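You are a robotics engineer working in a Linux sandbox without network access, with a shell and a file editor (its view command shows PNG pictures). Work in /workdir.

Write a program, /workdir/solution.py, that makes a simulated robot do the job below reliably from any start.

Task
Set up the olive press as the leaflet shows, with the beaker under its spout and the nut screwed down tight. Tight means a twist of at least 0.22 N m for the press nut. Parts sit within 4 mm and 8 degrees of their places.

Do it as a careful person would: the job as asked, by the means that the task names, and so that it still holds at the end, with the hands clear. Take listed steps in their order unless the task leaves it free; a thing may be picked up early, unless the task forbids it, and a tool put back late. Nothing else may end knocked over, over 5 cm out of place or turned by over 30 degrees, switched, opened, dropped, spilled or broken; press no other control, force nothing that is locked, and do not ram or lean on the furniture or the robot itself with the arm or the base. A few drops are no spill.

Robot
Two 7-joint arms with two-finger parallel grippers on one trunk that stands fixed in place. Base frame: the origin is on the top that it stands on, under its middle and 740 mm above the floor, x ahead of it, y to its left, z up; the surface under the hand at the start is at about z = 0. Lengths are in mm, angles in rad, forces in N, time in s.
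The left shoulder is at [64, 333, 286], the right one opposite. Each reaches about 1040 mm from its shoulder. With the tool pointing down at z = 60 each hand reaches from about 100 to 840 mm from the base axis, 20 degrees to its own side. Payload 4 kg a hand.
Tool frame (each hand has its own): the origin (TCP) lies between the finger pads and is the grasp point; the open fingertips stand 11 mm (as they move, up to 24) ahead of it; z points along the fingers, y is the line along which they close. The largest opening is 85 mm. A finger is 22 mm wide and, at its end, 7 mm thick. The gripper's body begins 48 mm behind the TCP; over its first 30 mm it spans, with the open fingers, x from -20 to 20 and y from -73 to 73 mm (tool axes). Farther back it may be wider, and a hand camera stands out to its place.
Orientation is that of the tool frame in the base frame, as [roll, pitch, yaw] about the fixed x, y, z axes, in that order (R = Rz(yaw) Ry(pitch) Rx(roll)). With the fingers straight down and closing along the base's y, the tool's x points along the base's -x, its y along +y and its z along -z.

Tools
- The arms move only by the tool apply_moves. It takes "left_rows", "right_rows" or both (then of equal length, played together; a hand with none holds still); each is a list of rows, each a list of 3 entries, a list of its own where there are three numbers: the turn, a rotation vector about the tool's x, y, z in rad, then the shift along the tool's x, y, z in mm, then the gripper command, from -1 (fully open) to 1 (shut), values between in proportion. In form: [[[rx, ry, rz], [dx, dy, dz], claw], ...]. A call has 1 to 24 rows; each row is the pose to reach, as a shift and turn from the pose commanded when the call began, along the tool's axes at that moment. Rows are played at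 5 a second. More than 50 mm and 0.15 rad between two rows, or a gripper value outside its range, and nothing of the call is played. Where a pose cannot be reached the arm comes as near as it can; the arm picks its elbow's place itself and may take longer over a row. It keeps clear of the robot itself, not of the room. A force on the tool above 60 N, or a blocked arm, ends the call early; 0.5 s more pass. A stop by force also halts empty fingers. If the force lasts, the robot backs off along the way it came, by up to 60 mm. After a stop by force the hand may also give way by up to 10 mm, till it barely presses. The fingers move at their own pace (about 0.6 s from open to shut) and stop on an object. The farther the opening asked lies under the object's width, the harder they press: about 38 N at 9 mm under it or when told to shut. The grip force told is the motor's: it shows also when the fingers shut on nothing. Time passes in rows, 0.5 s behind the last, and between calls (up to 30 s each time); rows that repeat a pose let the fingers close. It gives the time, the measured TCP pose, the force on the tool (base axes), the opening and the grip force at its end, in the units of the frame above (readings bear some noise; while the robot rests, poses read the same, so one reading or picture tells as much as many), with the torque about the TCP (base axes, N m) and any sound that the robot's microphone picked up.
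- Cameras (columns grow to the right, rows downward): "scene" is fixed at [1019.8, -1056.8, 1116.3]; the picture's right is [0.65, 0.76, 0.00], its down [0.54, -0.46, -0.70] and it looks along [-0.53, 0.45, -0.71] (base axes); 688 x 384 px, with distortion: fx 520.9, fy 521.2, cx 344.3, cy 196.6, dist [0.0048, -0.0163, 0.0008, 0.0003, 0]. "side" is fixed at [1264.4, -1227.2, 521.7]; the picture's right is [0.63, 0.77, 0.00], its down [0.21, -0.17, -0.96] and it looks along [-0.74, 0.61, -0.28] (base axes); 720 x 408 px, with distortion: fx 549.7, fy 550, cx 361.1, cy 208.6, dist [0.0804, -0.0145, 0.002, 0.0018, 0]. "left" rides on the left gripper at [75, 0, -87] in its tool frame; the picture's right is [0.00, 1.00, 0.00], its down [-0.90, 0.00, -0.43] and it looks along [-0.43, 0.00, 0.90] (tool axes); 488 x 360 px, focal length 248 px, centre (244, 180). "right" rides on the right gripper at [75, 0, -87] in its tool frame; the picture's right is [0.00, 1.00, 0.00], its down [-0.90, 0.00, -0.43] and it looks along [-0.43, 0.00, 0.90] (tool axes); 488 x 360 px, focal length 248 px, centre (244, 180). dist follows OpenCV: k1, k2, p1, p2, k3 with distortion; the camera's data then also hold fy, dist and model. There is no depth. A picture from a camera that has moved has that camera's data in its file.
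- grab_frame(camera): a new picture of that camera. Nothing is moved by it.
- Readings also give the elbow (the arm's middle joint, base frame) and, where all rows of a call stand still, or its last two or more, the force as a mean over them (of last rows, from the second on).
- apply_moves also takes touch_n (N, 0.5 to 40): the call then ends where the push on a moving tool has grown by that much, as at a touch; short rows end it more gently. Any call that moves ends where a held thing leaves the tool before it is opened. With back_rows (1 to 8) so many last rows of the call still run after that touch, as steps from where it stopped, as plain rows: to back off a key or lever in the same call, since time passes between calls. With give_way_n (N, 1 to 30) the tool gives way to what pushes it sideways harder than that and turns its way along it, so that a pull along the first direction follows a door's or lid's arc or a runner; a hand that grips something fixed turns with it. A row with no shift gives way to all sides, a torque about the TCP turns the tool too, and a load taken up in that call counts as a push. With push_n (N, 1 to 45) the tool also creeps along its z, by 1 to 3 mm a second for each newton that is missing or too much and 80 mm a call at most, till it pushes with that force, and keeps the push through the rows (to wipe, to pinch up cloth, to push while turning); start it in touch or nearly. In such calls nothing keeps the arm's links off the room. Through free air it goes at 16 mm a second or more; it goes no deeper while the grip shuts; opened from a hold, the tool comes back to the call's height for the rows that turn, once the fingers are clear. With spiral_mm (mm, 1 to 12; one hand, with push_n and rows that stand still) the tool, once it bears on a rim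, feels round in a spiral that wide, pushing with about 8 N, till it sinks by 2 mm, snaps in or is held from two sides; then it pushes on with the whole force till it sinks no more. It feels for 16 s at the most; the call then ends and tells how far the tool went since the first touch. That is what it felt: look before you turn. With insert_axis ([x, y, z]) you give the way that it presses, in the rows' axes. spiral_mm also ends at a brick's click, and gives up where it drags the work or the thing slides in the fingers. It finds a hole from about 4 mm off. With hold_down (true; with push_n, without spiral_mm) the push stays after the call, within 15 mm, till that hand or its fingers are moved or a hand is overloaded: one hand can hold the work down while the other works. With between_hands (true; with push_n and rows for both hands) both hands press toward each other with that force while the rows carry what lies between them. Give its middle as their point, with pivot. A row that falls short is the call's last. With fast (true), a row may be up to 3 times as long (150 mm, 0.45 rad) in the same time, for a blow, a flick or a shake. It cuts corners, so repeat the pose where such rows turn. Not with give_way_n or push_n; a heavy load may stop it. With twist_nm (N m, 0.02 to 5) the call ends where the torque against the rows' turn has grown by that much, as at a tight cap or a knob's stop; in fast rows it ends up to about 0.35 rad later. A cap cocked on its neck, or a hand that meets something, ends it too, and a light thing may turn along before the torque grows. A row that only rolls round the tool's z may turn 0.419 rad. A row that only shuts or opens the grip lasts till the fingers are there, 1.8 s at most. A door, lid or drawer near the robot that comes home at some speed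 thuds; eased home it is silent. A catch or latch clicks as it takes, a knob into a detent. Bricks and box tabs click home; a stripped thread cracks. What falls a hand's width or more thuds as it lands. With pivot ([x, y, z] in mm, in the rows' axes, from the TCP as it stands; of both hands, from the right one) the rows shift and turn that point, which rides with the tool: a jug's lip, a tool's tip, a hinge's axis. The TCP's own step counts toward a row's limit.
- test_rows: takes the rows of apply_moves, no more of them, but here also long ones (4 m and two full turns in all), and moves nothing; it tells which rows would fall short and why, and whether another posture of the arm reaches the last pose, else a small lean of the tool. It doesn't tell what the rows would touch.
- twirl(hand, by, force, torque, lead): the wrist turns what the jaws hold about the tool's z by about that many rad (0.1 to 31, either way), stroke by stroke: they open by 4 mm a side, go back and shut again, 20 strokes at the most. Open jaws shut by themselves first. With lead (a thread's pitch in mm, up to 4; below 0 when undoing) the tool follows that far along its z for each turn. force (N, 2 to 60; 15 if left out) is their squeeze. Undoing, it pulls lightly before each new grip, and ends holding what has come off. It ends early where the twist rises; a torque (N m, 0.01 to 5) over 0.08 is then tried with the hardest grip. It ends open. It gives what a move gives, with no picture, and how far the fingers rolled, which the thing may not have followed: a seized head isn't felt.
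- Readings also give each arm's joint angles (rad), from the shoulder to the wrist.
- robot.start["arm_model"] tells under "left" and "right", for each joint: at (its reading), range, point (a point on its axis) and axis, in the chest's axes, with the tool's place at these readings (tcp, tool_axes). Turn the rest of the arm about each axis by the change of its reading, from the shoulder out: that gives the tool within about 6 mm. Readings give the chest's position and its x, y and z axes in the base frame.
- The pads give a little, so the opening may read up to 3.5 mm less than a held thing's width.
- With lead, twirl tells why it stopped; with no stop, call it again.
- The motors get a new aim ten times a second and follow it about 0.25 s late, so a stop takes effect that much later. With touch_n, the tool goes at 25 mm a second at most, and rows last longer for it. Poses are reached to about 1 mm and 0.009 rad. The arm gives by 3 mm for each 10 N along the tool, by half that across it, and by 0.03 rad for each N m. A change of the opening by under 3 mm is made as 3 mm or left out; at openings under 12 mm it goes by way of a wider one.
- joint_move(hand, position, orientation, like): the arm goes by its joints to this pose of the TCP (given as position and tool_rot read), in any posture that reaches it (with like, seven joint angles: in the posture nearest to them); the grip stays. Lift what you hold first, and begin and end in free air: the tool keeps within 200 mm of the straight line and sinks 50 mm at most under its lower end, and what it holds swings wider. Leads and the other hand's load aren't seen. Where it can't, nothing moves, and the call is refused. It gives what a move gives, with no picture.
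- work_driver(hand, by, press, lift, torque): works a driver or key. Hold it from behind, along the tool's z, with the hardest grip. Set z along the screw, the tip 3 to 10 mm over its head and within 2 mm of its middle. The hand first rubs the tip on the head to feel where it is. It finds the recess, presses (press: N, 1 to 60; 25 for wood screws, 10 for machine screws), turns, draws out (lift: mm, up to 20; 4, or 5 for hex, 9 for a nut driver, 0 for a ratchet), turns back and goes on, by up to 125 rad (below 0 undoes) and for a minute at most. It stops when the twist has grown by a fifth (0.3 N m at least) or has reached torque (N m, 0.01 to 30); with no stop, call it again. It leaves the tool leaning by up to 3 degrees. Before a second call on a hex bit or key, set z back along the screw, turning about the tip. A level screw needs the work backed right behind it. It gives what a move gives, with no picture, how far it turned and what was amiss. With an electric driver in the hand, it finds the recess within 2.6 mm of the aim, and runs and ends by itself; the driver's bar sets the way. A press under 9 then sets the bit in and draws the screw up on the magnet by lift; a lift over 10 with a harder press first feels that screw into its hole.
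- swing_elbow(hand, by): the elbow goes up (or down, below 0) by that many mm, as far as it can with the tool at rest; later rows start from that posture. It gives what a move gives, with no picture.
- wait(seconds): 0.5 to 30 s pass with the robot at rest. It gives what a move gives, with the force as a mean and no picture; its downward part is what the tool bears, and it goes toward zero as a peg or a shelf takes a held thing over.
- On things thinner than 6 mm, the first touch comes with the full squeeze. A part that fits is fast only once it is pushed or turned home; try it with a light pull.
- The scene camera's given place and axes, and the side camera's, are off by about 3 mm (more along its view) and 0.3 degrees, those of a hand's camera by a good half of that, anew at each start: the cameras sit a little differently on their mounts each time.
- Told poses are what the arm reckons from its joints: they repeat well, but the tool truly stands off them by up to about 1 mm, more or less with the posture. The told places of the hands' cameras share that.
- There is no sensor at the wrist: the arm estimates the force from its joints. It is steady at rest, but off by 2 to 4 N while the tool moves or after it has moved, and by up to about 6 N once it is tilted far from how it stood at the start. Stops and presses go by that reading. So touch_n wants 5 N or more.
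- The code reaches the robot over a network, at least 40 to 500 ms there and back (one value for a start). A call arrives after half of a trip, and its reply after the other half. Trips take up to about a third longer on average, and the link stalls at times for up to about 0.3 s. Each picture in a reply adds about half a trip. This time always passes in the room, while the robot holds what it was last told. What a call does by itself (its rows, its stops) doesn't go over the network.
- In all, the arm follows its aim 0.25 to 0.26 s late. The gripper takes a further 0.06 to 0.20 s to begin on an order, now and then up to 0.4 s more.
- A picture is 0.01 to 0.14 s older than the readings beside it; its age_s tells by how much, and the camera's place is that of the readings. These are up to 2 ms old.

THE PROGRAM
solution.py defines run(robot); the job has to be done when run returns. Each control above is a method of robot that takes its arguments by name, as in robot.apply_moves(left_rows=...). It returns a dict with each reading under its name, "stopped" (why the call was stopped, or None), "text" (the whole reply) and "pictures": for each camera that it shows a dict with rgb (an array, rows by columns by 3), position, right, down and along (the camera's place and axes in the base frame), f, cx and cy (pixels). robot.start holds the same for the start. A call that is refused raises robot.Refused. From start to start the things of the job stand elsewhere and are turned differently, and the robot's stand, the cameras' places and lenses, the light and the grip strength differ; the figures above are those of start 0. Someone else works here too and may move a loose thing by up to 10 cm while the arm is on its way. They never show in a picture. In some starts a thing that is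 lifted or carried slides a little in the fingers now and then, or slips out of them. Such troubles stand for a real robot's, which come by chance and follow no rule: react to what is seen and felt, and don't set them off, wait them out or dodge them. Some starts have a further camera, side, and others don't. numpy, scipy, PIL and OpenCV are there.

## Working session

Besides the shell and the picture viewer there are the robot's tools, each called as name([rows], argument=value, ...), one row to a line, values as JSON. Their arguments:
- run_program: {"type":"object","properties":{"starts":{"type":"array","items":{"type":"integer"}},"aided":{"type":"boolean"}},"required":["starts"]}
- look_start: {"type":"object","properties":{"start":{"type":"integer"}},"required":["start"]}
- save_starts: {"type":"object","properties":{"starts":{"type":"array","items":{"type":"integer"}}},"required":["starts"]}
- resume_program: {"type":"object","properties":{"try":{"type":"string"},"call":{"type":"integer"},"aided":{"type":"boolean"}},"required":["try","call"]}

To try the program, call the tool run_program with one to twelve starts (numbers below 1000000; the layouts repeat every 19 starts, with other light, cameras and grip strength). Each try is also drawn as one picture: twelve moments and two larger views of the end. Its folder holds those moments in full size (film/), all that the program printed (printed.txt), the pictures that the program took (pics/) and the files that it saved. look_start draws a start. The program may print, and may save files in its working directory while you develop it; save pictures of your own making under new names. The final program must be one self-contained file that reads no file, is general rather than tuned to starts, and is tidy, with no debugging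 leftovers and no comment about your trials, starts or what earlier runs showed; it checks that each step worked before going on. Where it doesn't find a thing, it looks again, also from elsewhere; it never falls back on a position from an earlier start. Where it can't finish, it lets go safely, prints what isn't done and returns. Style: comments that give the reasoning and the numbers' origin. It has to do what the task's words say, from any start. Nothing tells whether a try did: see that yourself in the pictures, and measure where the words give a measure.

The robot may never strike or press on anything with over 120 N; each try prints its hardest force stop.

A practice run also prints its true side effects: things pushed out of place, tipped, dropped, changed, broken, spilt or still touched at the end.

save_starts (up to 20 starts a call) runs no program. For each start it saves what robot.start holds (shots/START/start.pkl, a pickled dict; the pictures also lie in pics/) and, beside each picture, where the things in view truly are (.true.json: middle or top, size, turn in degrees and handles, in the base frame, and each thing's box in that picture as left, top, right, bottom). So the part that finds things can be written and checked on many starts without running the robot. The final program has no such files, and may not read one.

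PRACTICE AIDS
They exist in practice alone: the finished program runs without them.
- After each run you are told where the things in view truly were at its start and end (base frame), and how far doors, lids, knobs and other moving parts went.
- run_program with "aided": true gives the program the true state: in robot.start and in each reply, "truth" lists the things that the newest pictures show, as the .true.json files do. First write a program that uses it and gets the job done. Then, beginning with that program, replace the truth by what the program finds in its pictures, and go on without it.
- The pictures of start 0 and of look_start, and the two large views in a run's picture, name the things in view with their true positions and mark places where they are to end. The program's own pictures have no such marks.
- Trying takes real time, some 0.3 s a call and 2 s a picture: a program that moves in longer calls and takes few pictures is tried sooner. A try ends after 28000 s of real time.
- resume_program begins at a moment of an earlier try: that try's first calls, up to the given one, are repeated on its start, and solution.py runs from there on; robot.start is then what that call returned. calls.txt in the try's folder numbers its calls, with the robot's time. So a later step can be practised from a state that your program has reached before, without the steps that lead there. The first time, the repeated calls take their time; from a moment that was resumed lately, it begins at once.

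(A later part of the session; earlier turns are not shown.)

View /workdir/v/a.png

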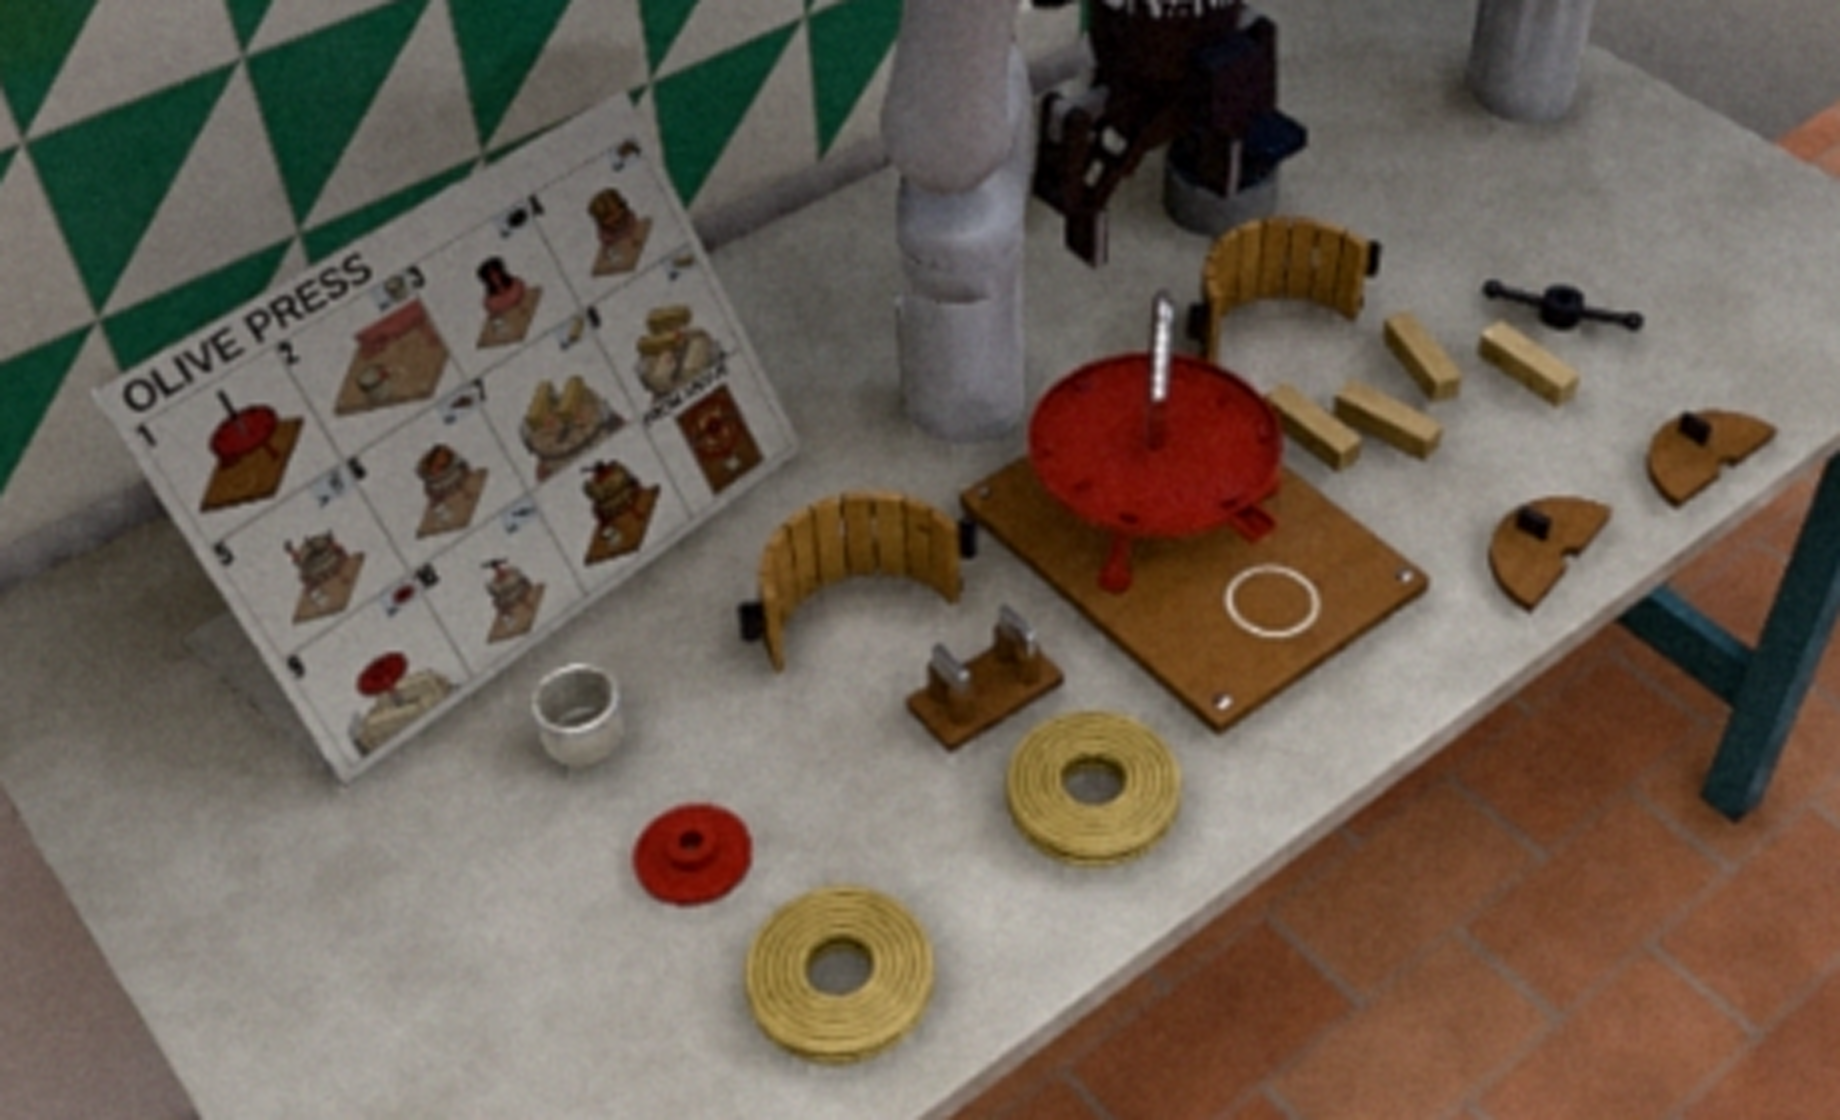

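View /workdir/v/b.png

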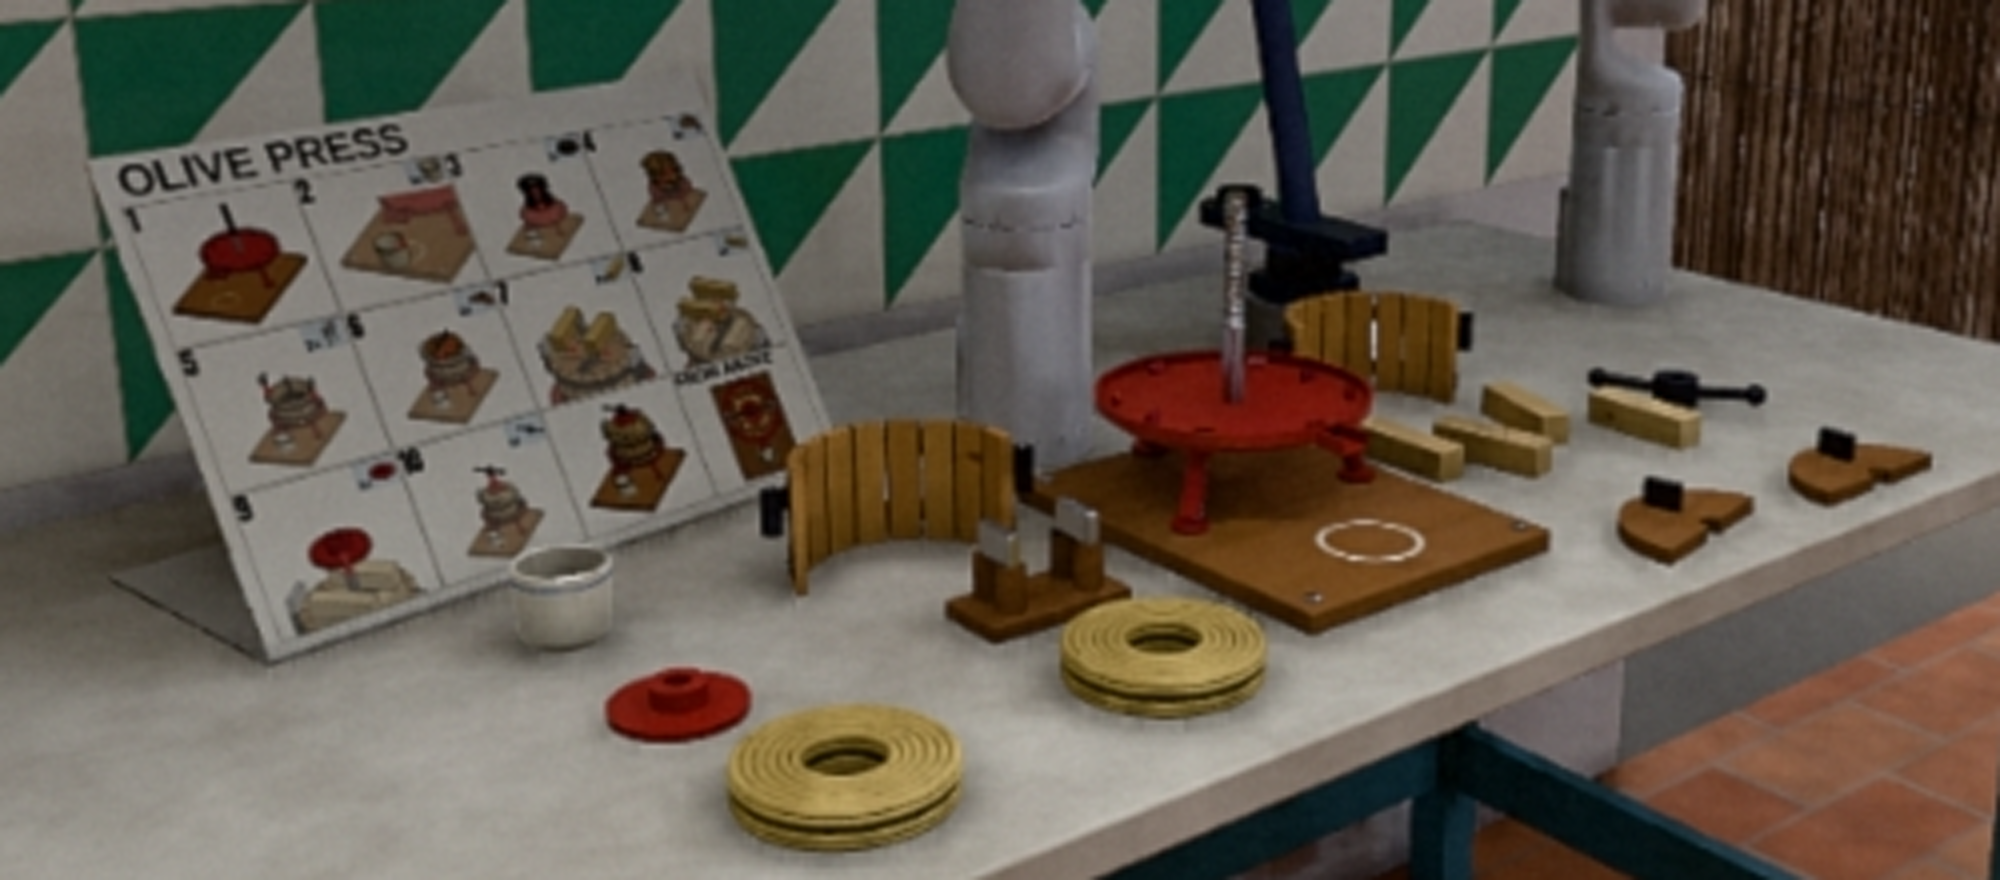

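```bash
cd /workdir; cat > dev/cam.py <<'E'
import numpy as np, cv2, json
def load(path):
    p=json.load(open(path.replace('.png','.json')))
    for k in ('position','right','down','along','dist'):
        if k in p: p[k]=np.array(p[k],float)
    p['rgb']=cv2.imread(path)[:,:,::-1].copy()
    return p
def ray(p,uv):
    uv=np.array(uv,float).reshape(-1,2)
    K=np.array([[p['f'],0,p['cx']],[0,p.get('fy',p['f']),p['cy']],[0,0,1]])
    n=cv2.undistortPoints(uv[:,None],K,p.get('dist',np.zeros(5)))[:,0]
    d=n[:,:1]*p['right']+n[:,1:]*p['down']+p['along']
    return d/np.linalg.norm(d,axis=1,keepdims=True)
def tri(*obs):
    A=np.zeros((3,3));b=np.zeros(3)
    for p,uv in obs:
        d=ray(p,uv)[0];M=np.eye(3)-np.outer(d,d);A+=M;b+=M@p['position']
    return np.linalg.solve(A,b)
def onz(p,uv,z):
    d=ray(p,uv);return p['position']+d*((z-p['position'][2])/d[:,2:])
def proj(p,X):
    X=np.array(X,float).reshape(-1,3)-p['position']
    c=np.stack([X@p['right'],X@p['down'],X@p['along']],1)
    K=np.array([[p['f'],0,p['cx']],[0,p.get('fy',p['f']),p['cy']],[0,0,1]])
    return cv2.projectPoints(c,np.zeros(3),np.zeros(3),K,p.get('dist',np.zeros(5)))[0][:,0]
E
cd dev; python3 -c "
from cam import *
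a=load('../shots/0/pics/000_scene.png');b=load('../shots/0/pics/000_side.png')
A=lambda u,v:(a,(80+u/4,70+v/4));B=lambda u,v:(b,(80+u/4,130+v/4))
print(tri(A(97,388),B(90,160)),tri(A(628,92),B(700,65)),tri(A(343,783),B(270,660)),onz(a,A(798,450)[1],0))
print('spindle top',tri(A(1163,295),B(1237,190)),'foot',tri(A(1155,445),B(1233,400)),'ring',tri(A(1272,600),B(1370,541)))
print('screws',tri(A(1222,701),B(1313,597)),tri(A(1404,575),B(1520,525)),onz(a,A(984,490)[1],12))
"
```

```text
[ -79.78170909 -892.68161298  256.07731744] [-129.5900652  -478.23491866  261.69817879] [  69.43268116 -872.60239665   -8.36756595] [[  11.2845242  -461.67142053    0.        ]]
spindle top [ 238.0154744  -295.57139095  208.95597258] foot [ 235.97907836 -294.58483089   66.05289864] ring [ 363.55532499 -294.12466938    5.72318055]
screws [ 408.69408952 -386.85067287    8.18929623] [ 409.89340497 -207.14555389    9.1459772 ] [[ 147.35848078 -387.09931458   12.        ]]
```

```bash
cd /workdir; cat > dev/base0.py <<'E'
import numpy as np, cv2, pickle, json
from scipy.spatial.transform import Rotation as Rot
def down(yaw):
    # tool x along base direction yaw (deg)
    c,s=np.cos(np.radians(yaw)),np.sin(np.radians(yaw))
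    return np.array([[c,s,0],[s,-c,0],[0,0,-1.]])
class H:
    def __init__(s,robot,name):
        s.robot=robot;s.n=name;s.r=robot.start;s.g=-1.
    @property
    def p(s): return np.array(s.r[s.n+'_position'])
    @property
    def R(s): return Rot.from_euler('xyz',s.r[s.n+'_tool_rot']).as_matrix()
    def go(s,p=None,R=None,g=None,step=45,**kw):
        p0,R0=s.p,s.R
        p=p0 if p is None else np.array(p,float);R=R0 if R is None else R
        if g is not None: s.g=g
        d=R0.T@(p-p0);w=Rot.from_matrix(R0.T@R).as_rotvec()
        n=int(max(1,np.ceil(np.linalg.norm(d)/step),np.ceil(np.linalg.norm(w)/.14)))
        if n>24:
            s.go(p0+(p-p0)/2,R0@Rot.from_rotvec(w/2).as_matrix(),step=step,**kw);return s.go(p,R,step=step,**kw)
        rows=[[(w*(i+1)/n).tolist(),(d*(i+1)/n).tolist(),s.g] for i in range(n)]
        s.r=s.robot.apply_moves(**{s.n+'_rows':rows},**kw)
        print(s.n,'go',np.round(p,1),'->',s.p,'rot err',round(np.linalg.norm(Rot.from_matrix(s.R.T@R).as_rotvec()),3),s.r['stopped'],s.r[s.n+'_joint angles'],list(s.r.get('pictures',{})))
        return s.r
    def jm(s,p,R,**kw):
        try:
            s.r=s.robot.joint_move(hand=s.n,position=list(map(float,p)),orientation=Rot.from_matrix(R).as_euler('xyz').tolist(),**kw)
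            print('jm',s.p,s.r['stopped'],s.r[s.n+'_joint angles']);return True
        except s.robot.Refused as e:
            print('refused',e);return False
    def snap(s,name):
        r=s.robot.grab_frame(camera=s.n);p=r['pictures'][s.n]
        cv2.imwrite(name+'.png',p['rgb'][:,:,::-1])
        json.dump({k:(v.tolist() if hasattr(v,'tolist') else v) for k,v in p.items() if k!='rgb'},open(name+'.json','w'))
        return r
CAM=np.array([75,0,-87.])
E
cat dev/base0.py > solution.py; cat >> solution.py <<'E'
def run(robot):
    h=H(robot,'right')
    r=h.go([330,-600,400]);print(r['text']);print(r.keys())
    h.go(R=down(270));h.go(R=down(7))
    BL=np.array([69,-873,0.]);BR=np.array([11,-462,0.]);TL=np.array([-80,-893,258.])
    u=BR-BL;v=TL-BL;n=np.cross(u,v);n/=np.linalg.norm(n)
    print(n)
    R=down(7)@Rot.from_euler('y',-32,degrees=True).as_matrix()
    print(R)
    k=0
    for b,us in ((.76,(.13,.38,.62,.87)),(.46,(.87,.62,.38,.13)),(.17,(.13,.38,.62,.87))):
        for a in us:
            t=BL+u*a+v*b
            dirn=R@np.array([-.43,0,.9])*1.0-0.2*R@np.array([-.9,0,-.43]);dirn/=np.linalg.norm(dirn)
            if b<.2:
                R=down(7)@Rot.from_euler('y',-12,degrees=True).as_matrix()
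                dirn=R@np.array([-.43,0,.9])*1.0-0.1*R@np.array([-.9,0,-.43]);dirn/=np.linalg.norm(dirn)
            c=t-dirn*(150 if b>.2 else 215)
            p=c-R@CAM
            print('clear',(p-BL)@n)
            h.go(p,R)
            r=h.snap(f'leaf{k}');k+=1
    print(r['text'],r.keys())
E
```

```text
(no output)
```

run_program(starts=[0], aided=true)

```text
start 0: the program ran to its end; ended at 34 s after 27 calls; force stops 0; side effects: none; picture: runs/002_start0/film.png
truly, at the start (base frame, mm): oil beaker middle [157.0, -734.0, 23.0], turned 96.0 degrees; filled press mat middle [412.0, -502.0, 12.0], turned 94.0 degrees; filled press mat middle [419.0, -711.0, 12.0], turned 91.0 degrees; basket half middle [174.0, -526.0, 40.0], turned 78.0 degrees; basket staple middle [299.0, -530.0, 37.0], turned 88.0 degrees; half plate middle [450.0, -103.0, 16.0], turned 102.0 degrees; basket half middle [139.0, -81.0, 40.0], turned 78.0 degrees; basket staple middle [301.0, -474.0, 37.0], turned 88.0 degrees; half plate middle [463.0, 68.0, 16.0], turned 90.0 degrees; press block middle [261.0, -149.0, 12.0], turned 90.0 degrees; press block middle [293.0, -98.0, 12.0], turned 101.0 degrees; press block middle [259.0, -23.0, 12.0], turned 72.0 degrees; press block middle [320.0, 36.0, 12.0], turned 90.0 degrees; thrust disc middle [283.0, -729.0, 9.0], turned 103.0 degrees; press nut middle [291.0, 111.0, 11.0], turned -150.0 degrees; staple rest middle [300.0, -502.0, 20.0], turned 88.0 degrees
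truly, at the end (base frame, mm): oil beaker middle [157.0, -734.0, 23.0], turned 96.0 degrees; filled press mat middle [412.0, -502.0, 12.0], turned 94.0 degrees; filled press mat middle [419.0, -711.0, 12.0], turned 91.0 degrees; basket half middle [174.0, -526.0, 40.0], turned 78.0 degrees; basket staple middle [299.0, -530.0, 37.0], turned 88.0 degrees; half plate middle [450.0, -103.0, 16.0], turned 102.0 degrees; basket half middle [139.0, -81.0, 40.0], turned 78.0 degrees; basket staple middle [301.0, -474.0, 37.0], turned 88.0 degrees; half plate middle [463.0, 68.0, 16.0], turned 90.0 degrees; press block middle [261.0, -149.0, 12.0], turned 90.0 degrees; press block middle [293.0, -98.0, 12.0], turned 101.0 degrees; press block middle [259.0, -23.0, 12.0], turned 72.0 degrees; press block middle [320.0, 36.0, 12.0], turned 90.0 degrees; thrust disc middle [283.0, -729.0, 9.0], turned 103.0 degrees; press nut middle [291.0, 111.0, 11.0], turned -150.0 degrees; leaflet middle [-40.0, -685.0, 133.0], turned 98.0 degrees
'right_grip_force', 'right_joint angles', 'right_elbow', "right joints allow a turn about the tool's z of", 'chest position', 'chest axes', 'truth', 'pictures'])
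right go [ 330.3 -599.1  400.8] -> [ 330.  -600.3  400.8] rot err 0.006 None [-0.094, 0.199, 0.89, 1.401, -0.154, 1.616, -0.609] []
right go [ 330.  -600.3  400.8] -> [ 330.2 -600.3  400.3] rot err 0.006 None [-0.29, 0.166, 0.618, 1.401, -0.094, 1.599, 1.023] []
[0.85554549 0.12073391 0.50345332]
[[ 0.84172687  0.12186934 -0.52596933]
 [ 0.10335106 -0.99254615 -0.06458091]
 [-0.52991926  0.         -0.8480481 ]]
clear 33.904287811845016
right go [ -53.2 -834.9  265.8] -> [ -52.2 -835.1  265.4] rot err 0.006 None [-0.96, 0.59, 0.84, 1.515, 0.133, 1.072, 1.749] []
clear 33.90428781184503
right go [ -67.7 -732.2  265.8] -> [ -67.9 -732.4  265.3] rot err 0.005 None [-0.768, 0.374, 0.96, 1.857, 0.297, 0.955, 1.635] []
clear 33.904287811845
right go [ -81.6 -633.5  265.8] -> [ -81.9 -633.5  265.9] rot err 0.007 None [-0.508, 0.056, 1.061, 2.14, 0.613, 0.991, 1.342] []
clear 33.904287811845016
right go [ -96.1 -530.8  265.8] -> [ -96.1 -531.1  266.3] rot err 0.006 None [-0.485, -0.356, 0.766, 2.361, 0.819, 1.314, 0.995] []
clear 33.904287811845016
right go [ -51.4 -524.8  188.4] -> [ -51.8 -523.7  188.7] rot err 0.01 None [-0.726, -0.014, 0.565, 2.534, 0.759, 0.887, 0.841] []
clear 33.90428781184501
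right go [ -36.9 -627.5  188.4] -> [ -36.  -628.8  188.8] rot err 0.006 None [-0.834, 0.237, 0.607, 2.262, 0.607, 0.801, 1.093] []
clear 33.90428781184504
right go [ -23.  -726.2  188.4] -> [ -22.4 -726.   188.9] rot err 0.011 None [-0.951, 0.421, 0.552, 1.986, 0.471, 0.831, 1.26] []
clear 33.90428781184502
right go [  -8.5 -828.9  188.4] -> [  -8.7 -828.2  188.7] rot err 0.006 None [-1.07, 0.616, 0.483, 1.627, 0.354, 0.969, 1.386] []
clear 75.92139327245297
right go [  57.9 -820.3  157. ] -> [  58.4 -820.6  157.2] rot err 0.007 None [-1.258, 0.583, 0.286, 1.607, 0.07, 0.965, 1.587] []
clear 75.92139327245299
right go [  43.4 -717.5  157. ] -> [  42.8 -718.4  156.8] rot err 0.006 None [-1.222, 0.386, 0.307, 1.958, 0.127, 0.808, 1.546] []
clear 75.92139327245296
right go [  29.5 -618.9  157. ] -> [  29.8 -617.6  155.9] rot err 0.008 None [-1.157, 0.187, 0.344, 2.265, 0.232, 0.698, 1.433] []
clear 75.92139327245296
right go [  15.  -516.2  157. ] -> [  14.9 -515.9  157. ] rot err 0.011 None [-1.119, -0.056, 0.351, 2.522, 0.353, 0.693, 1.321] []
taken dict_keys(['stopped', 'text', 'taken', 'truth', 'pictures'])
```

```bash
cd /workdir; ls runs/002_start0 runs/002_start0/*/; head -c 2500 runs/002_start0/printed.txt; head -5 runs/002_start0/calls.txt; ls; cat > dev/mont.py <<'E'
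import sys,cv2,numpy as np
# mont.py out cols scale files...
out,cols,sc=sys.argv[1],int(sys.argv[2]),float(sys.argv[3])
ims=[]
for f in sys.argv[4:]:
    i=cv2.imread(f);i=cv2.resize(i,None,fx=sc,fy=sc,interpolation=cv2.INTER_CUBIC if sc>1 else cv2.INTER_AREA)
    cv2.putText(i,f.split('/')[-1][:-4],(3,14),0,.5,(0,255,255),1);ims.append(i)
h=max(i.shape[0] for i in ims);w=max(i.shape[1] for i in ims)
ims=[cv2.copyMakeBorder(i,0,h-i.shape[0],0,w-i.shape[1],0) for i in ims]
while len(ims)%cols: ims.append(ims[0]*0)
cv2.imwrite(out,np.vstack([np.hstack(ims[i:i+cols]) for i in range(0,len(ims),cols)]))
E
```

```text
runs/002_start0:
calls.txt
film
film.png
leaf0.json
leaf0.png
leaf1.json
leaf1.png
leaf10.json
leaf10.png
leaf11.json
leaf11.png
leaf2.json
leaf2.png
leaf3.json
leaf3.png
leaf4.json
leaf4.png
leaf5.json
leaf5.png
leaf6.json
leaf6.png
leaf7.json
leaf7.png
leaf8.json
leaf8.png
leaf9.json
leaf9.png
pics
printed.txt
solution.py

runs/002_start0/film/:
00_0s.png
01_6s.png
02_6s.png
03_13s.png
04_13s.png
05_18s.png
06_18s.png
07_24s.png
08_24s.png
09_30s.png
10_30s.png
11_34s.png

runs/002_start0/pics/:
000_left.json
000_left.png
000_right.json
000_right.png
000_scene.json
000_scene.png
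000_side.json
000_side.png
007_right.json
007_right.png
009_right.json
009_right.png
011_right.json
011_right.png
014_right.json
014_right.png
016_right.json
016_right.png
018_right.json
018_right.png
021_right.json
021_right.png
023_right.json
023_right.png
025_right.json
025_right.png
028_right.json
028_right.png
030_right.json
030_right.png
032_right.json
032_right.png
right go [ 330. -600.  400.] -> [ 330.3 -599.1  400.8] rot err 0.0 None [0.133, 0.272, 1.251, 1.408, -0.258, 1.642, -2.053] []
clock: 2.2
left_position: [375.4, -23.4, 448.3]
left_tool_rot: [-3.14, 0.002, 3.141]
left_wrist_force: [0.3, -0.3, 0.1]
left_moment: [0.04, 0.04, -0.01]
left_gripper_width: 85.3
left_grip_force: 0.0
left_joint angles: [0.881, 0.417, 0.084, 0.871, -0.035, 1.854, 2.327]
left_elbow: [173.1, 201.2, 670.0]
right_position: [330.3, -599.1, 400.8]
right_tool_rot: [-3.142, 0.002, 3.142]
right_wrist_force: [-1.1, 1.2, -0.4]
right_moment: [-0.38, -0.17, -0.06]
right_gripper_width: 85.3
right_grip_force: 0.1
right_joint angles: [0.133, 0.272, 1.251, 1.408, -0.258, 1.642, -2.053]
right_elbow: [179.0, -324.0, 690.2]
right joints allow a turn about the tool's z of: [1.571, -5.236]
chest position: [-0.1, -0.0, 285.7]
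chest axes: [[1.0, 0.0, 0.0], [0.0, 1.0, 0.0], [0.0, 0.0, 1.0]]
dict_keys(['stopped', 'text', 'clock', 'left_position', 'left_tool_rot', 'left_wrist_force', 'left_moment', 'left_gripper_width', 'left_grip_force', 'left_joint angles', 'left_elbow', 'right_position', 'right_tool_rot', 'right_wrist_force', 'right_moment', 'right_gripper_width', 'right_grip_force', 'right_joint angles', 'right_elbow', "right joints allow a turn about the tool's z of", 'chest position', 'chest axes', 'truth', 'pictures'])
right go [ 330.3 -599.1  400.8] -> [ 330.  -600.3  400.8] rot err 0.006 None [-0.094, 0.199, 0.89, 1.401, -0.154, 1.616, -0.609] []
right go [ 330.  -600.3  400.8] -> [ 330.2 -600.3  400.3] rot err 0.006 None [-0.29, 0.166, 0.618, 1.401, -0.094, 1.599, 1.023] []
[0.85554549 0.12073391 0.50345332]
[[ 0.84172687  0.12186934 -0.52596933]
 [ 0.10335106 -0.99254615 -0.06458091]
 [-0.52991926  0.         -0.8480481 ]]
clear 33.904287811845016
right go [ -53.2 -834.9  265.8] -> [ -52.2 -835.1  265.4] rot err 0.006 None [-0.96, 0.59, 0.84, 1.515, 0.133, 1.072, 1.749] []
clear 33.90428781184503
right go [ -67.7 -732.2  265.8] -> [ -67.9 -732.4  265.3] rot err 0.005 None [-0.768, 0.374, 0.96, 1.857, 0.297, 0.955, 1.635] []
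clear 33.904287811845
right go [ -81.6 -633.5  265.8] -> [ -81.9 -633.5  265.9] rot err 0.007 None [-0.508, 0.056, 1.061, 2.14, 0.613, 0.991, 1.342] []
clear 33.904287811845016
right go [ -96.1 -530.8  265.8] -> [ -96.1 -531.1  266.3] rot err 0.006 None [-0.485, -0.356, 0.766, 2.361, 0.819, 1.314, 0.995] []
clear 33.904287811845016
right go [ -51.4 -524.8  188.4] -> [ -51.8 -523.7  188.7] rot err 0.01 None [-0.726, -0.014, 0.565,1 2.2 s apply_moves
2 6.0 s apply_moves
3 9.3 s apply_moves
4 12.9 s apply_moves
5 13.1 s grab_frame
dev
pics
runs
shots
solution.py
start0
v
```

```bash
cd /workdir; python3 -c "
import cv2,numpy as np
ims=[cv2.imread(f'runs/002_start0/leaf{k}.png') for k in [0,1,2,3,7,6,5,4,8,9,10,11]]
ims=[cv2.resize(i[::-1,::-1][110:350,124:364],None,fx=2.2,fy=2.2,interpolation=cv2.INTER_CUBIC) for i in ims]
ims=[np.clip(i*1.4,0,255).astype('uint8') for i in ims]
cv2.imwrite('v/a.png',np.vstack([np.hstack(ims[i*4:i*4+4]) for i in range(3)]))
"; python3 dev/mont.py v/b.png 2 1 runs/002_start0/leaf{1,6}.png
```

```text
(no output)
```

View /workdir/v/a.png

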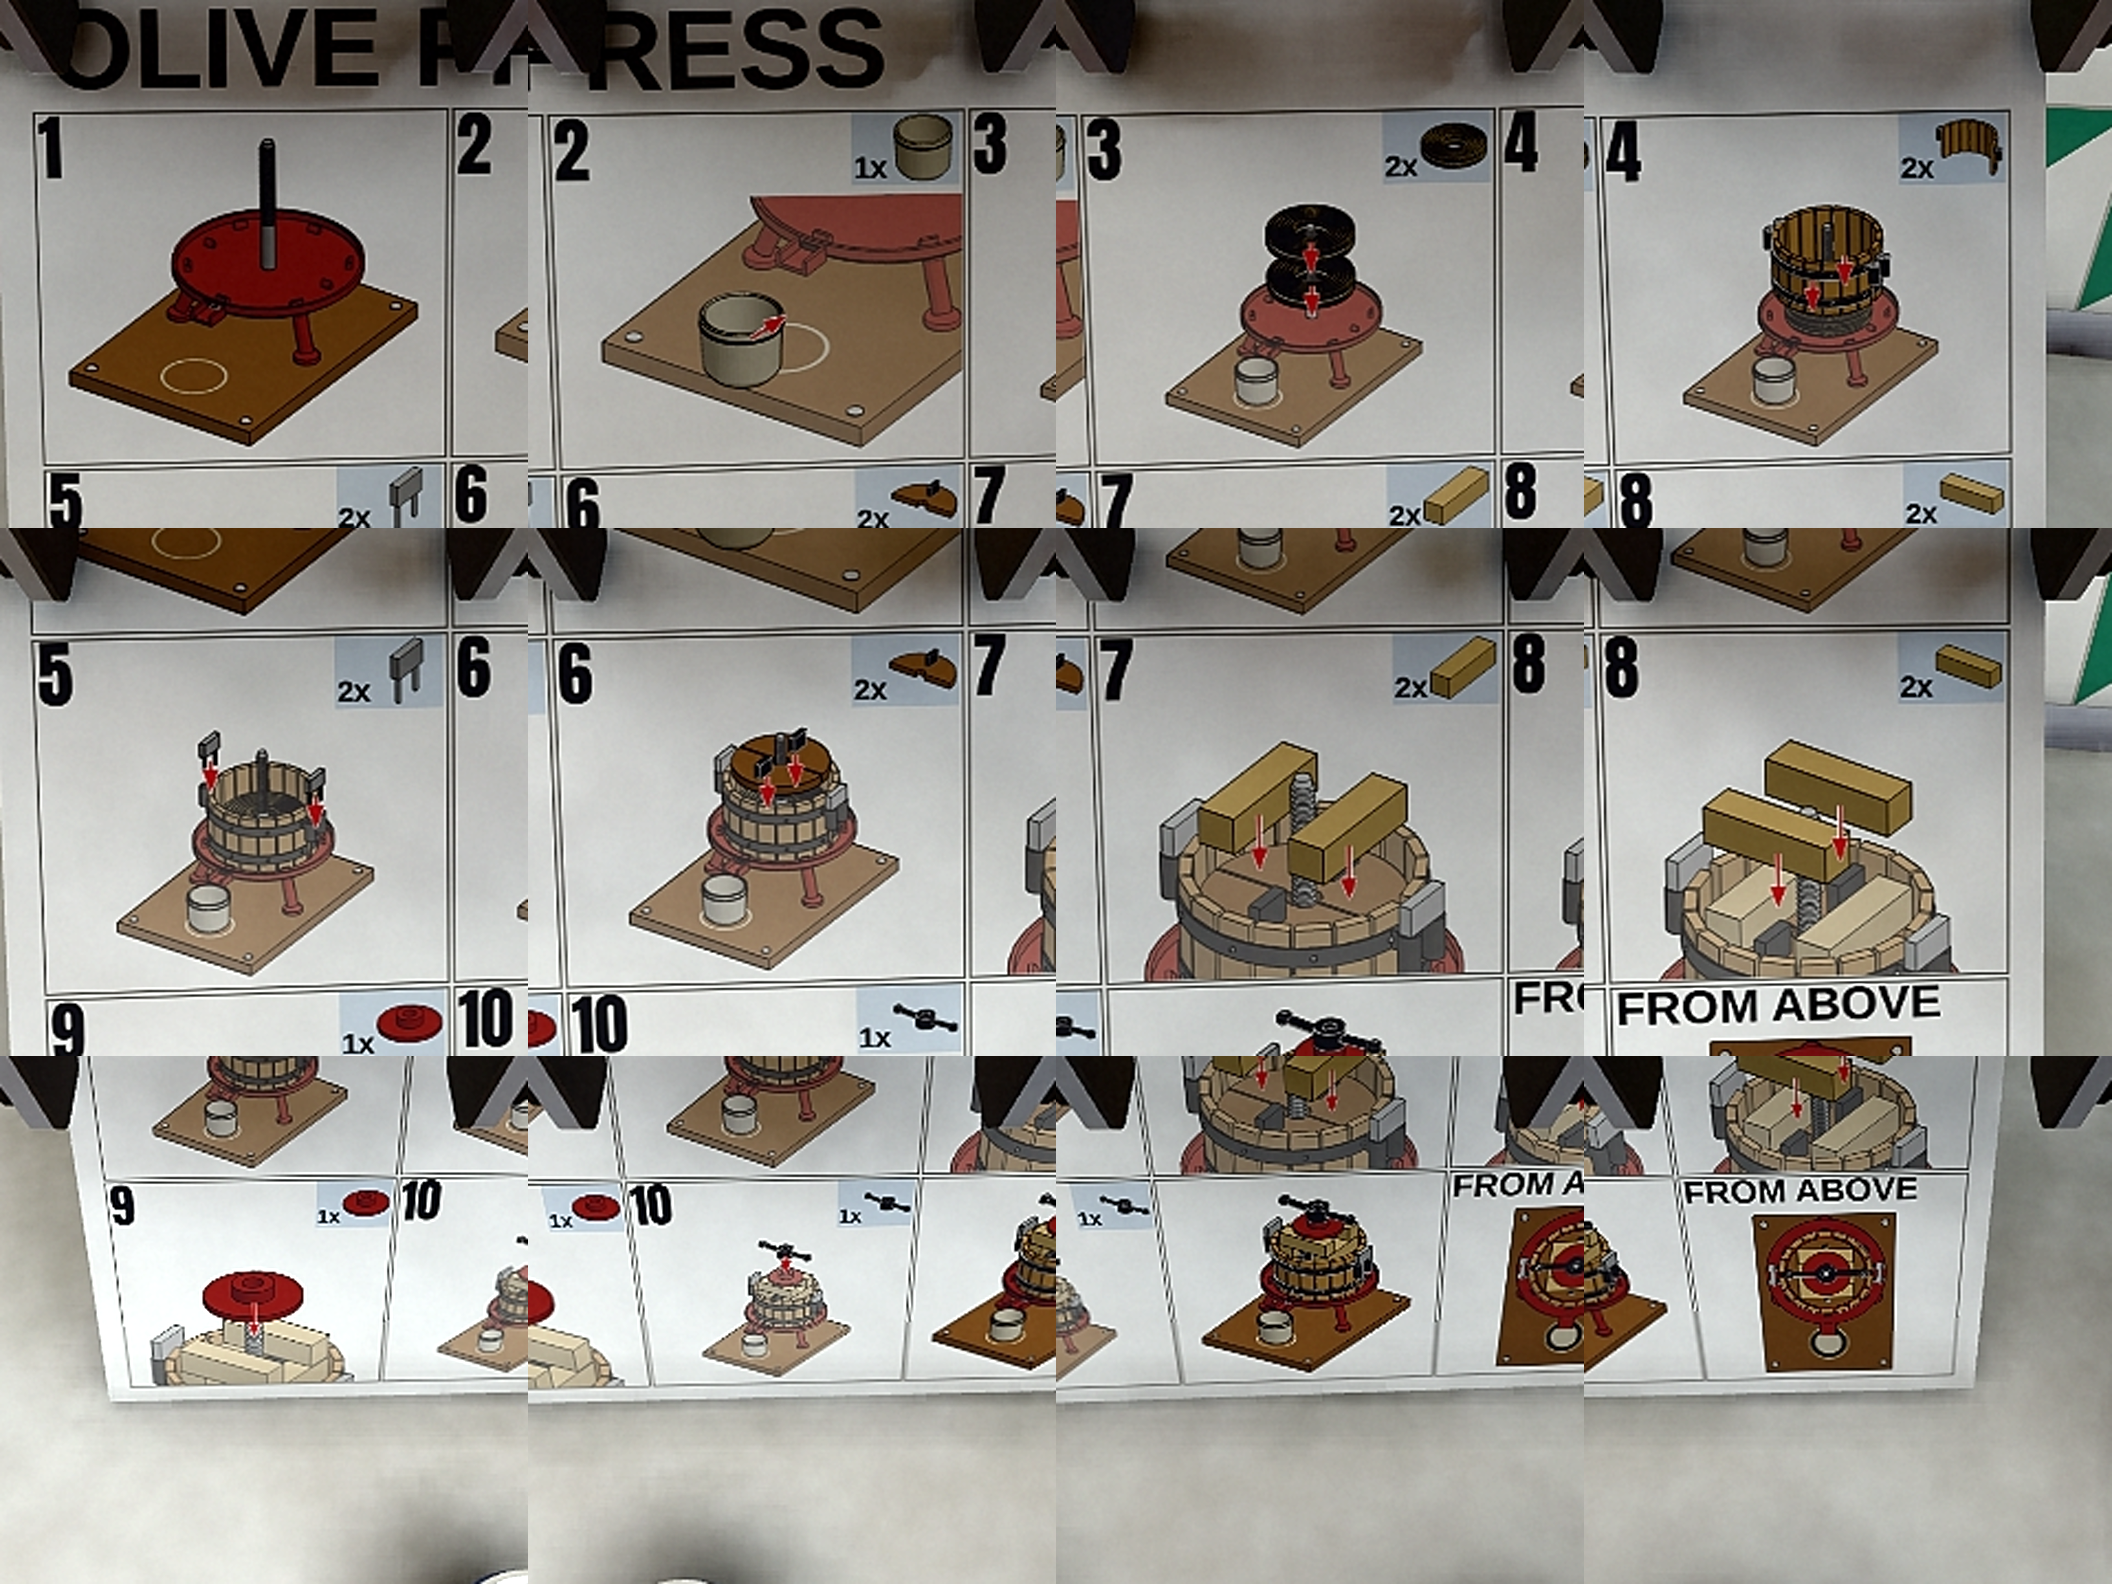

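View /workdir/v/b.png

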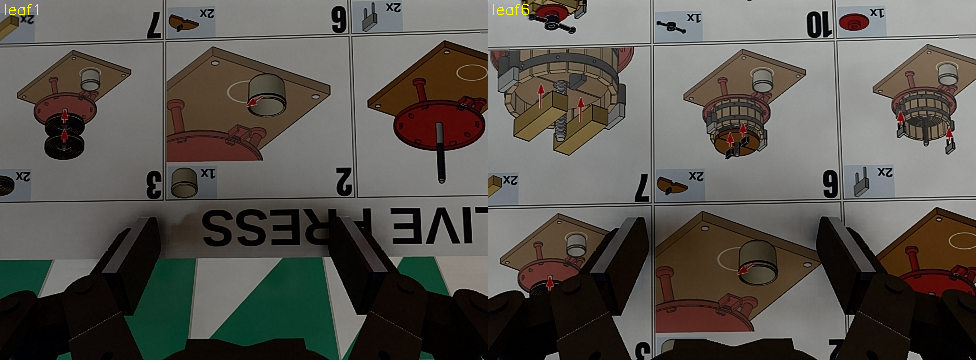

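View /workdir/runs/002_start0/film.png

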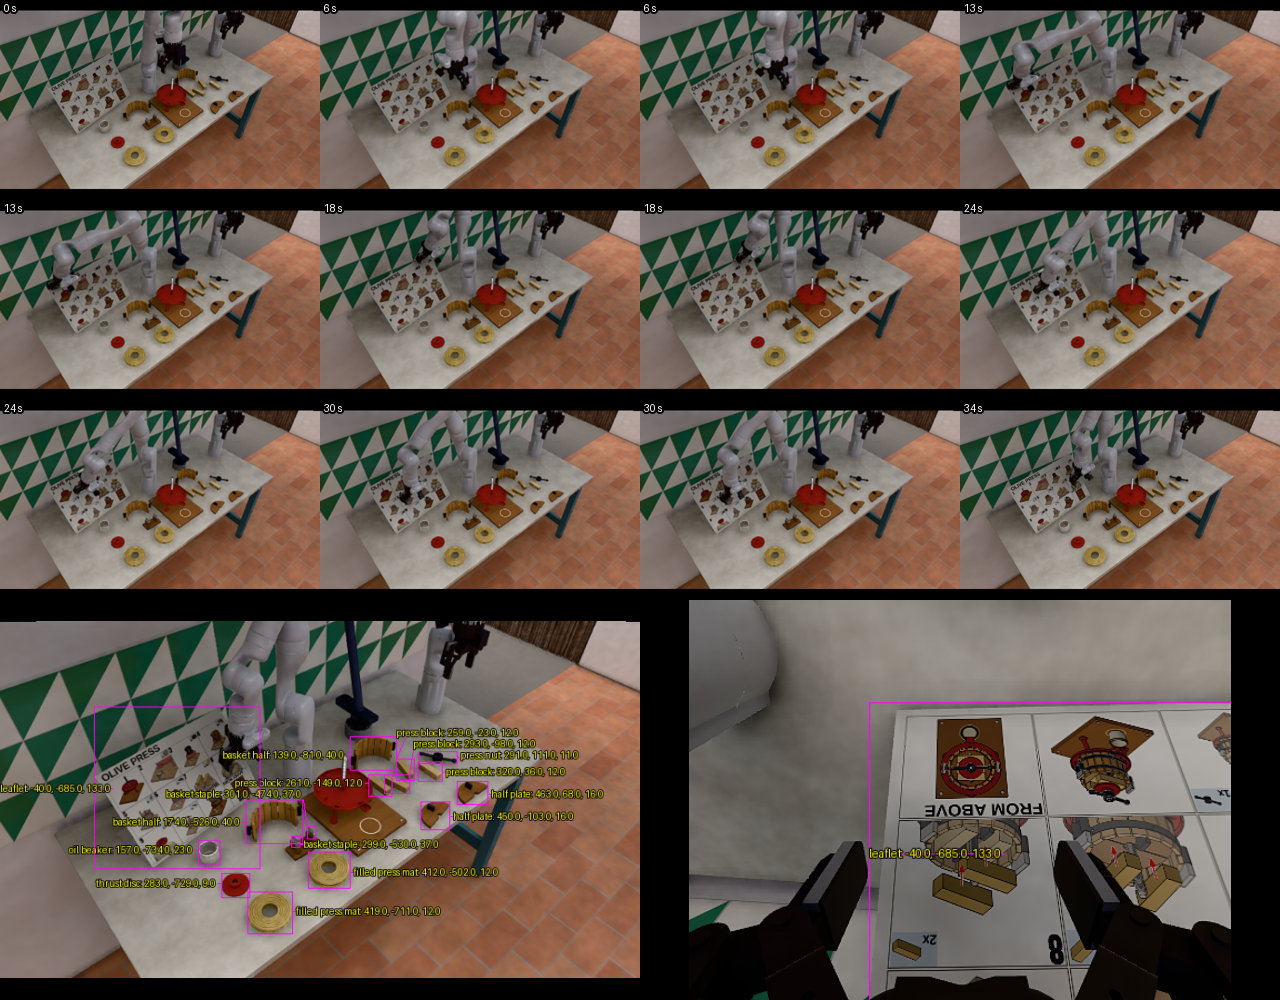

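```bash
cd /workdir; cat dev/base0.py > solution.py; cat >> solution.py <<'E'
def look(h,t,yaw,dist,pitch=0,name='x',up=0.25,zsafe=None):
    R=down(yaw)@Rot.from_euler('y',-pitch,degrees=True).as_matrix()
    d=R@np.array([-.43,0,.9])-up*R@np.array([-.9,0,-.43]);d/=np.linalg.norm(d)
    p=np.array(t)-d*dist-R@CAM
    z=max(zsafe or 270,p[2])
    h.go([h.p[0],h.p[1],max(z,h.p[2])])
    ok=h.jm([p[0],p[1],z+30],R)
    if not ok: return
    h.go(p,R,touch_n=8) if False else h.go(p,R)
    h.snap(name)
def run(robot):
    r=H(robot,'right');l=H(robot,'left')
    l.go([400,200,400])
    for y in (0,90,180,270):
        look(r,[412,-502,12],y,150,name=f'mat{y}',zsafe=150)
    for y in (0,90,180,270):
        look(r,[300,-502,50],y,150,name=f'stap{y}',zsafe=150)
    for y in (0,90,180,270):
        look(r,[174,-526,60],y,170,name=f'bask{y}',zsafe=150)
    for y in (0,180):
        look(r,[283,-729,10],y,150,name=f'disc{y}',zsafe=150)
    for y in (0,180):
        look(r,[157,-734,40],y,150,name=f'beak{y}',zsafe=150)
    look(r,[419,-711,12],0,170,50,name='matside',zsafe=150,up=0.1)
    look(r,[283,-729,10],-90,160,45,name='discside',zsafe=150,up=0.1)
    look(r,[300,-502,45],-80,160,45,name='stapside',zsafe=150,up=0.1)
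    look(r,[300,-502,45],0,160,45,name='stapside2',zsafe=150,up=0.1)
    look(r,[174,-526,60],-100,200,40,name='baskside',zsafe=200,up=0.1)
    look(r,[174,-526,60],-10,200,30,name='baskside2',zsafe=200,up=0.1)
    look(r,[237,-295,110],0,280,50,name='pressside',up=0.1)
    r.go([400,-600,350])
    r.jm([350,-650,350],down(180))
    for y in (0,90,180,270):
        look(l,[260,-295,66],y,290,name=f'press{y}')
    look(l,[237,-295,190],90,160,40,name='spindle',up=0.1)
    look(l,[237,-295,110],90,280,45,name='pressside2',up=0.1)
    for y in (0,90,180,270):
        look(l,[463,68,20],y,150,name=f'plate{y}',zsafe=150)
    for y in (0,90,180):
        look(l,[291,111,15],y,150,name=f'nut{y}',zsafe=150)
    look(l,[291,111,15],120,160,45,name='nutside',zsafe=150,up=0.1)
    look(l,[463,68,15],90,160,45,name='plateside',zsafe=150,up=0.1)
    look(l,[139,-81,50],120,200,35,name='baskside3',zsafe=200,up=0.1)
    for y in (0,180):
        look(l,[280,-40,20],y,170,name=f'block{y}',zsafe=150)
E
```

```text
(no output)
```

run_program(starts=[0])

```text
start 0: the program ran to its end; ended at 354 s after 159 calls; force stops 0; side effects: none; picture: runs/003_start0/film.png
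truly, at the start (base frame, mm): oil beaker middle [157.0, -734.0, 23.0], turned 96.0 degrees; filled press mat middle [412.0, -502.0, 12.0], turned 94.0 degrees; filled press mat middle [419.0, -711.0, 12.0], turned 91.0 degrees; basket half middle [174.0, -526.0, 40.0], turned 78.0 degrees; basket staple middle [299.0, -530.0, 37.0], turned 88.0 degrees; half plate middle [450.0, -103.0, 16.0], turned 102.0 degrees; basket half middle [139.0, -81.0, 40.0], turned 78.0 degrees; basket staple middle [301.0, -474.0, 37.0], turned 88.0 degrees; half plate middle [463.0, 68.0, 16.0], turned 90.0 degrees; press block middle [261.0, -149.0, 12.0], turned 90.0 degrees; press block middle [293.0, -98.0, 12.0], turned 101.0 degrees; press block middle [259.0, -23.0, 12.0], turned 72.0 degrees; press block middle [320.0, 36.0, 12.0], turned 90.0 degrees; thrust disc middle [283.0, -729.0, 9.0], turned 103.0 degrees; press nut middle [291.0, 111.0, 11.0], turned -150.0 degrees; staple rest middle [300.0, -502.0, 20.0], turned 88.0 degrees
truly, at the end (base frame, mm): oil beaker middle [157.0, -734.0, 23.0], turned 96.0 degrees; filled press mat middle [412.0, -502.0, 12.0], turned 94.0 degrees; filled press mat middle [419.0, -711.0, 12.0], turned 91.0 degrees; basket half middle [174.0, -526.0, 40.0], turned 78.0 degrees; basket staple middle [299.0, -530.0, 37.0], turned 88.0 degrees; half plate middle [450.0, -103.0, 16.0], turned 102.0 degrees; basket half middle [139.0, -81.0, 40.0], turned 78.0 degrees; basket staple middle [301.0, -474.0, 37.0], turned 88.0 degrees; half plate middle [463.0, 68.0, 16.0], turned 90.0 degrees; press block middle [261.0, -149.0, 12.0], turned 90.0 degrees; press block middle [293.0, -98.0, 12.0], turned 101.0 degrees; press block middle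 [259.0, -23.0, 12.0], turned 72.0 degrees; press block middle [320.0, 36.0, 12.0], turned 90.0 degrees; thrust disc middle [283.0, -729.0, 9.0], turned 103.0 degrees; press nut middle [291.0, 111.0, 11.0], turned -150.0 degrees; staple rest middle [300.0, -502.0, 20.0], turned 88.0 degrees
639, -0.068, 1.777, 0.058, 0.733, 1.035] []
left go [462.4 112.8 150. ] -> [462.7 113.5 151. ] rot err 0.002 None [0.431, 0.522, -0.086, 1.703, 0.051, 0.922, 1.04] []
jm [245.3 111.1 179.9] None [1.283, 0.131, 0.469, 2.199, -0.08, 0.822, -0.763]
left go [245.9 111.   75. ] -> [246.  111.7  74.5] rot err 0.007 None [1.161, 0.414, 0.384, 2.346, -0.358, 0.44, -0.478] []
left go [246.  111.7 150. ] -> [246.  111.6 151.1] rot err 0.007 None [1.297, 0.202, 0.513, 2.25, -0.154, 0.721, -0.675] []
jm [290.6  66.  179.9] None [1.744, 0.456, 1.223, 2.035, -0.513, 1.002, -1.831]
left go [291.   65.9  75. ] -> [290.8  66.7  74.9] rot err 0.006 None [1.525, 0.653, 0.97, 2.166, -0.819, 0.754, -1.58] []
left go [290.8  66.7 150. ] -> [291.2  66.5 150.6] rot err 0.004 None [1.67, 0.508, 1.15, 2.077, -0.586, 0.934, -1.77] []
jm [336.6 111.2 180.3] None [-0.042, 0.433, -0.948, 1.972, 0.428, 0.955, 2.021]
left go [336.1 111.   75. ] -> [335.6 110.1  74. ] rot err 0.007 None [0.145, 0.621, -0.73, 2.117, 0.684, 0.654, 1.796] []
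left go [335.6 110.1 150. ] -> [335.1 110.4 150.7] rot err 0.006 None [0.0, 0.48, -0.909, 2.028, 0.497, 0.864, 1.958] []
refused it found no way there; nothing moved
left go [335.1 110.4 150.7] -> [335.1 110.2 150.4] rot err 0.005 None [0.002, 0.482, -0.908, 2.026, 0.497, 0.866, 1.96] []
jm [463.3  98.3 179.6] None [0.091, 0.529, 0.084, 1.963, -1.072, 0.991, -0.806]
left go [463.   98.3  74.6] -> [462.2  97.9  74.9] rot err 0.003 None [0.04, 0.768, 0.016, 2.019, -1.272, 0.846, -0.48] []
left go [462.2  97.9 200. ] -> [462.4  98.  200.4] rot err 0.004 None [0.089, 0.485, 0.08, 1.95, -1.038, 1.014, -0.873] []
jm [113.  -35.3 229.8] None [1.161, -0.002, -0.565, 2.363, -2.192, -0.457, -1.484]
left go [112.9 -35.8 137. ] -> [113.1 -36.2 136.6] rot err 0.006 None [1.234, 0.36, -0.623, 2.522, -1.309, -0.625, -2.461] []
left go [113.1 -36.2 150. ] -> [112.7 -35.9 150.9] rot err 0.007 None [1.218, 0.293, -0.618, 2.508, -1.389, -0.569, -2.368] []
jm [239.4 -40.2 179.7] None [1.21, 0.384, 0.129, 1.824, -0.066, 0.937, -1.049]
left go [238.9 -40.   99.6] -> [238.8 -39.5  99.5] rot err 0.006 None [1.201, 0.522, 0.112, 1.925, -0.082, 0.702, -1.04] []
left go [238.8 -39.5 150. ] -> [238.8 -39.1 150.8] rot err 0.004 None [1.21, 0.428, 0.122, 1.871, -0.063, 0.848, -1.056] []
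jm [321.2 -40.4 179.9] None [0.344, 0.702, -1.021, 1.651, 0.642, 1.168, 1.607]
left go [321.1 -40.   99.6] -> [320.3 -40.4 100. ] rot err 0.006 None [0.391, 0.801, -0.92, 1.765, 0.763, 0.97, 1.52] []
```

```bash
cd /workdir; ls runs; grep -i -E "refus|force|block" runs/003*/printed.txt; ls runs/003*/*.png | xargs -n1 basename | tr '\n' ' '
```

```text
002_start0
003_start0
refused it found no way there; nothing moved
jm [ 268.3 -835.   358.3] stopped (right hand): the arm was blocked; the commanded pose is now the measured one [0.508, -0.726, 1.702, 2.094, -1.271, 0.195, 0.464]
refused it found no way there; nothing moved
refused it found no way there; nothing moved
refused it found no way there; nothing moved
bask0.png bask180.png bask270.png bask90.png baskside.png baskside2.png baskside3.png beak0.png beak180.png block0.png block180.png disc0.png disc180.png discside.png film.png mat0.png mat180.png mat270.png mat90.png nut0.png nut180.png nut90.png plate0.png plate180.png plate270.png plate90.png plateside.png press0.png press180.png press270.png pressside2.png spindle.png stap0.png stap180.png stap270.png stap90.png stapside.png stapside2.png 
```

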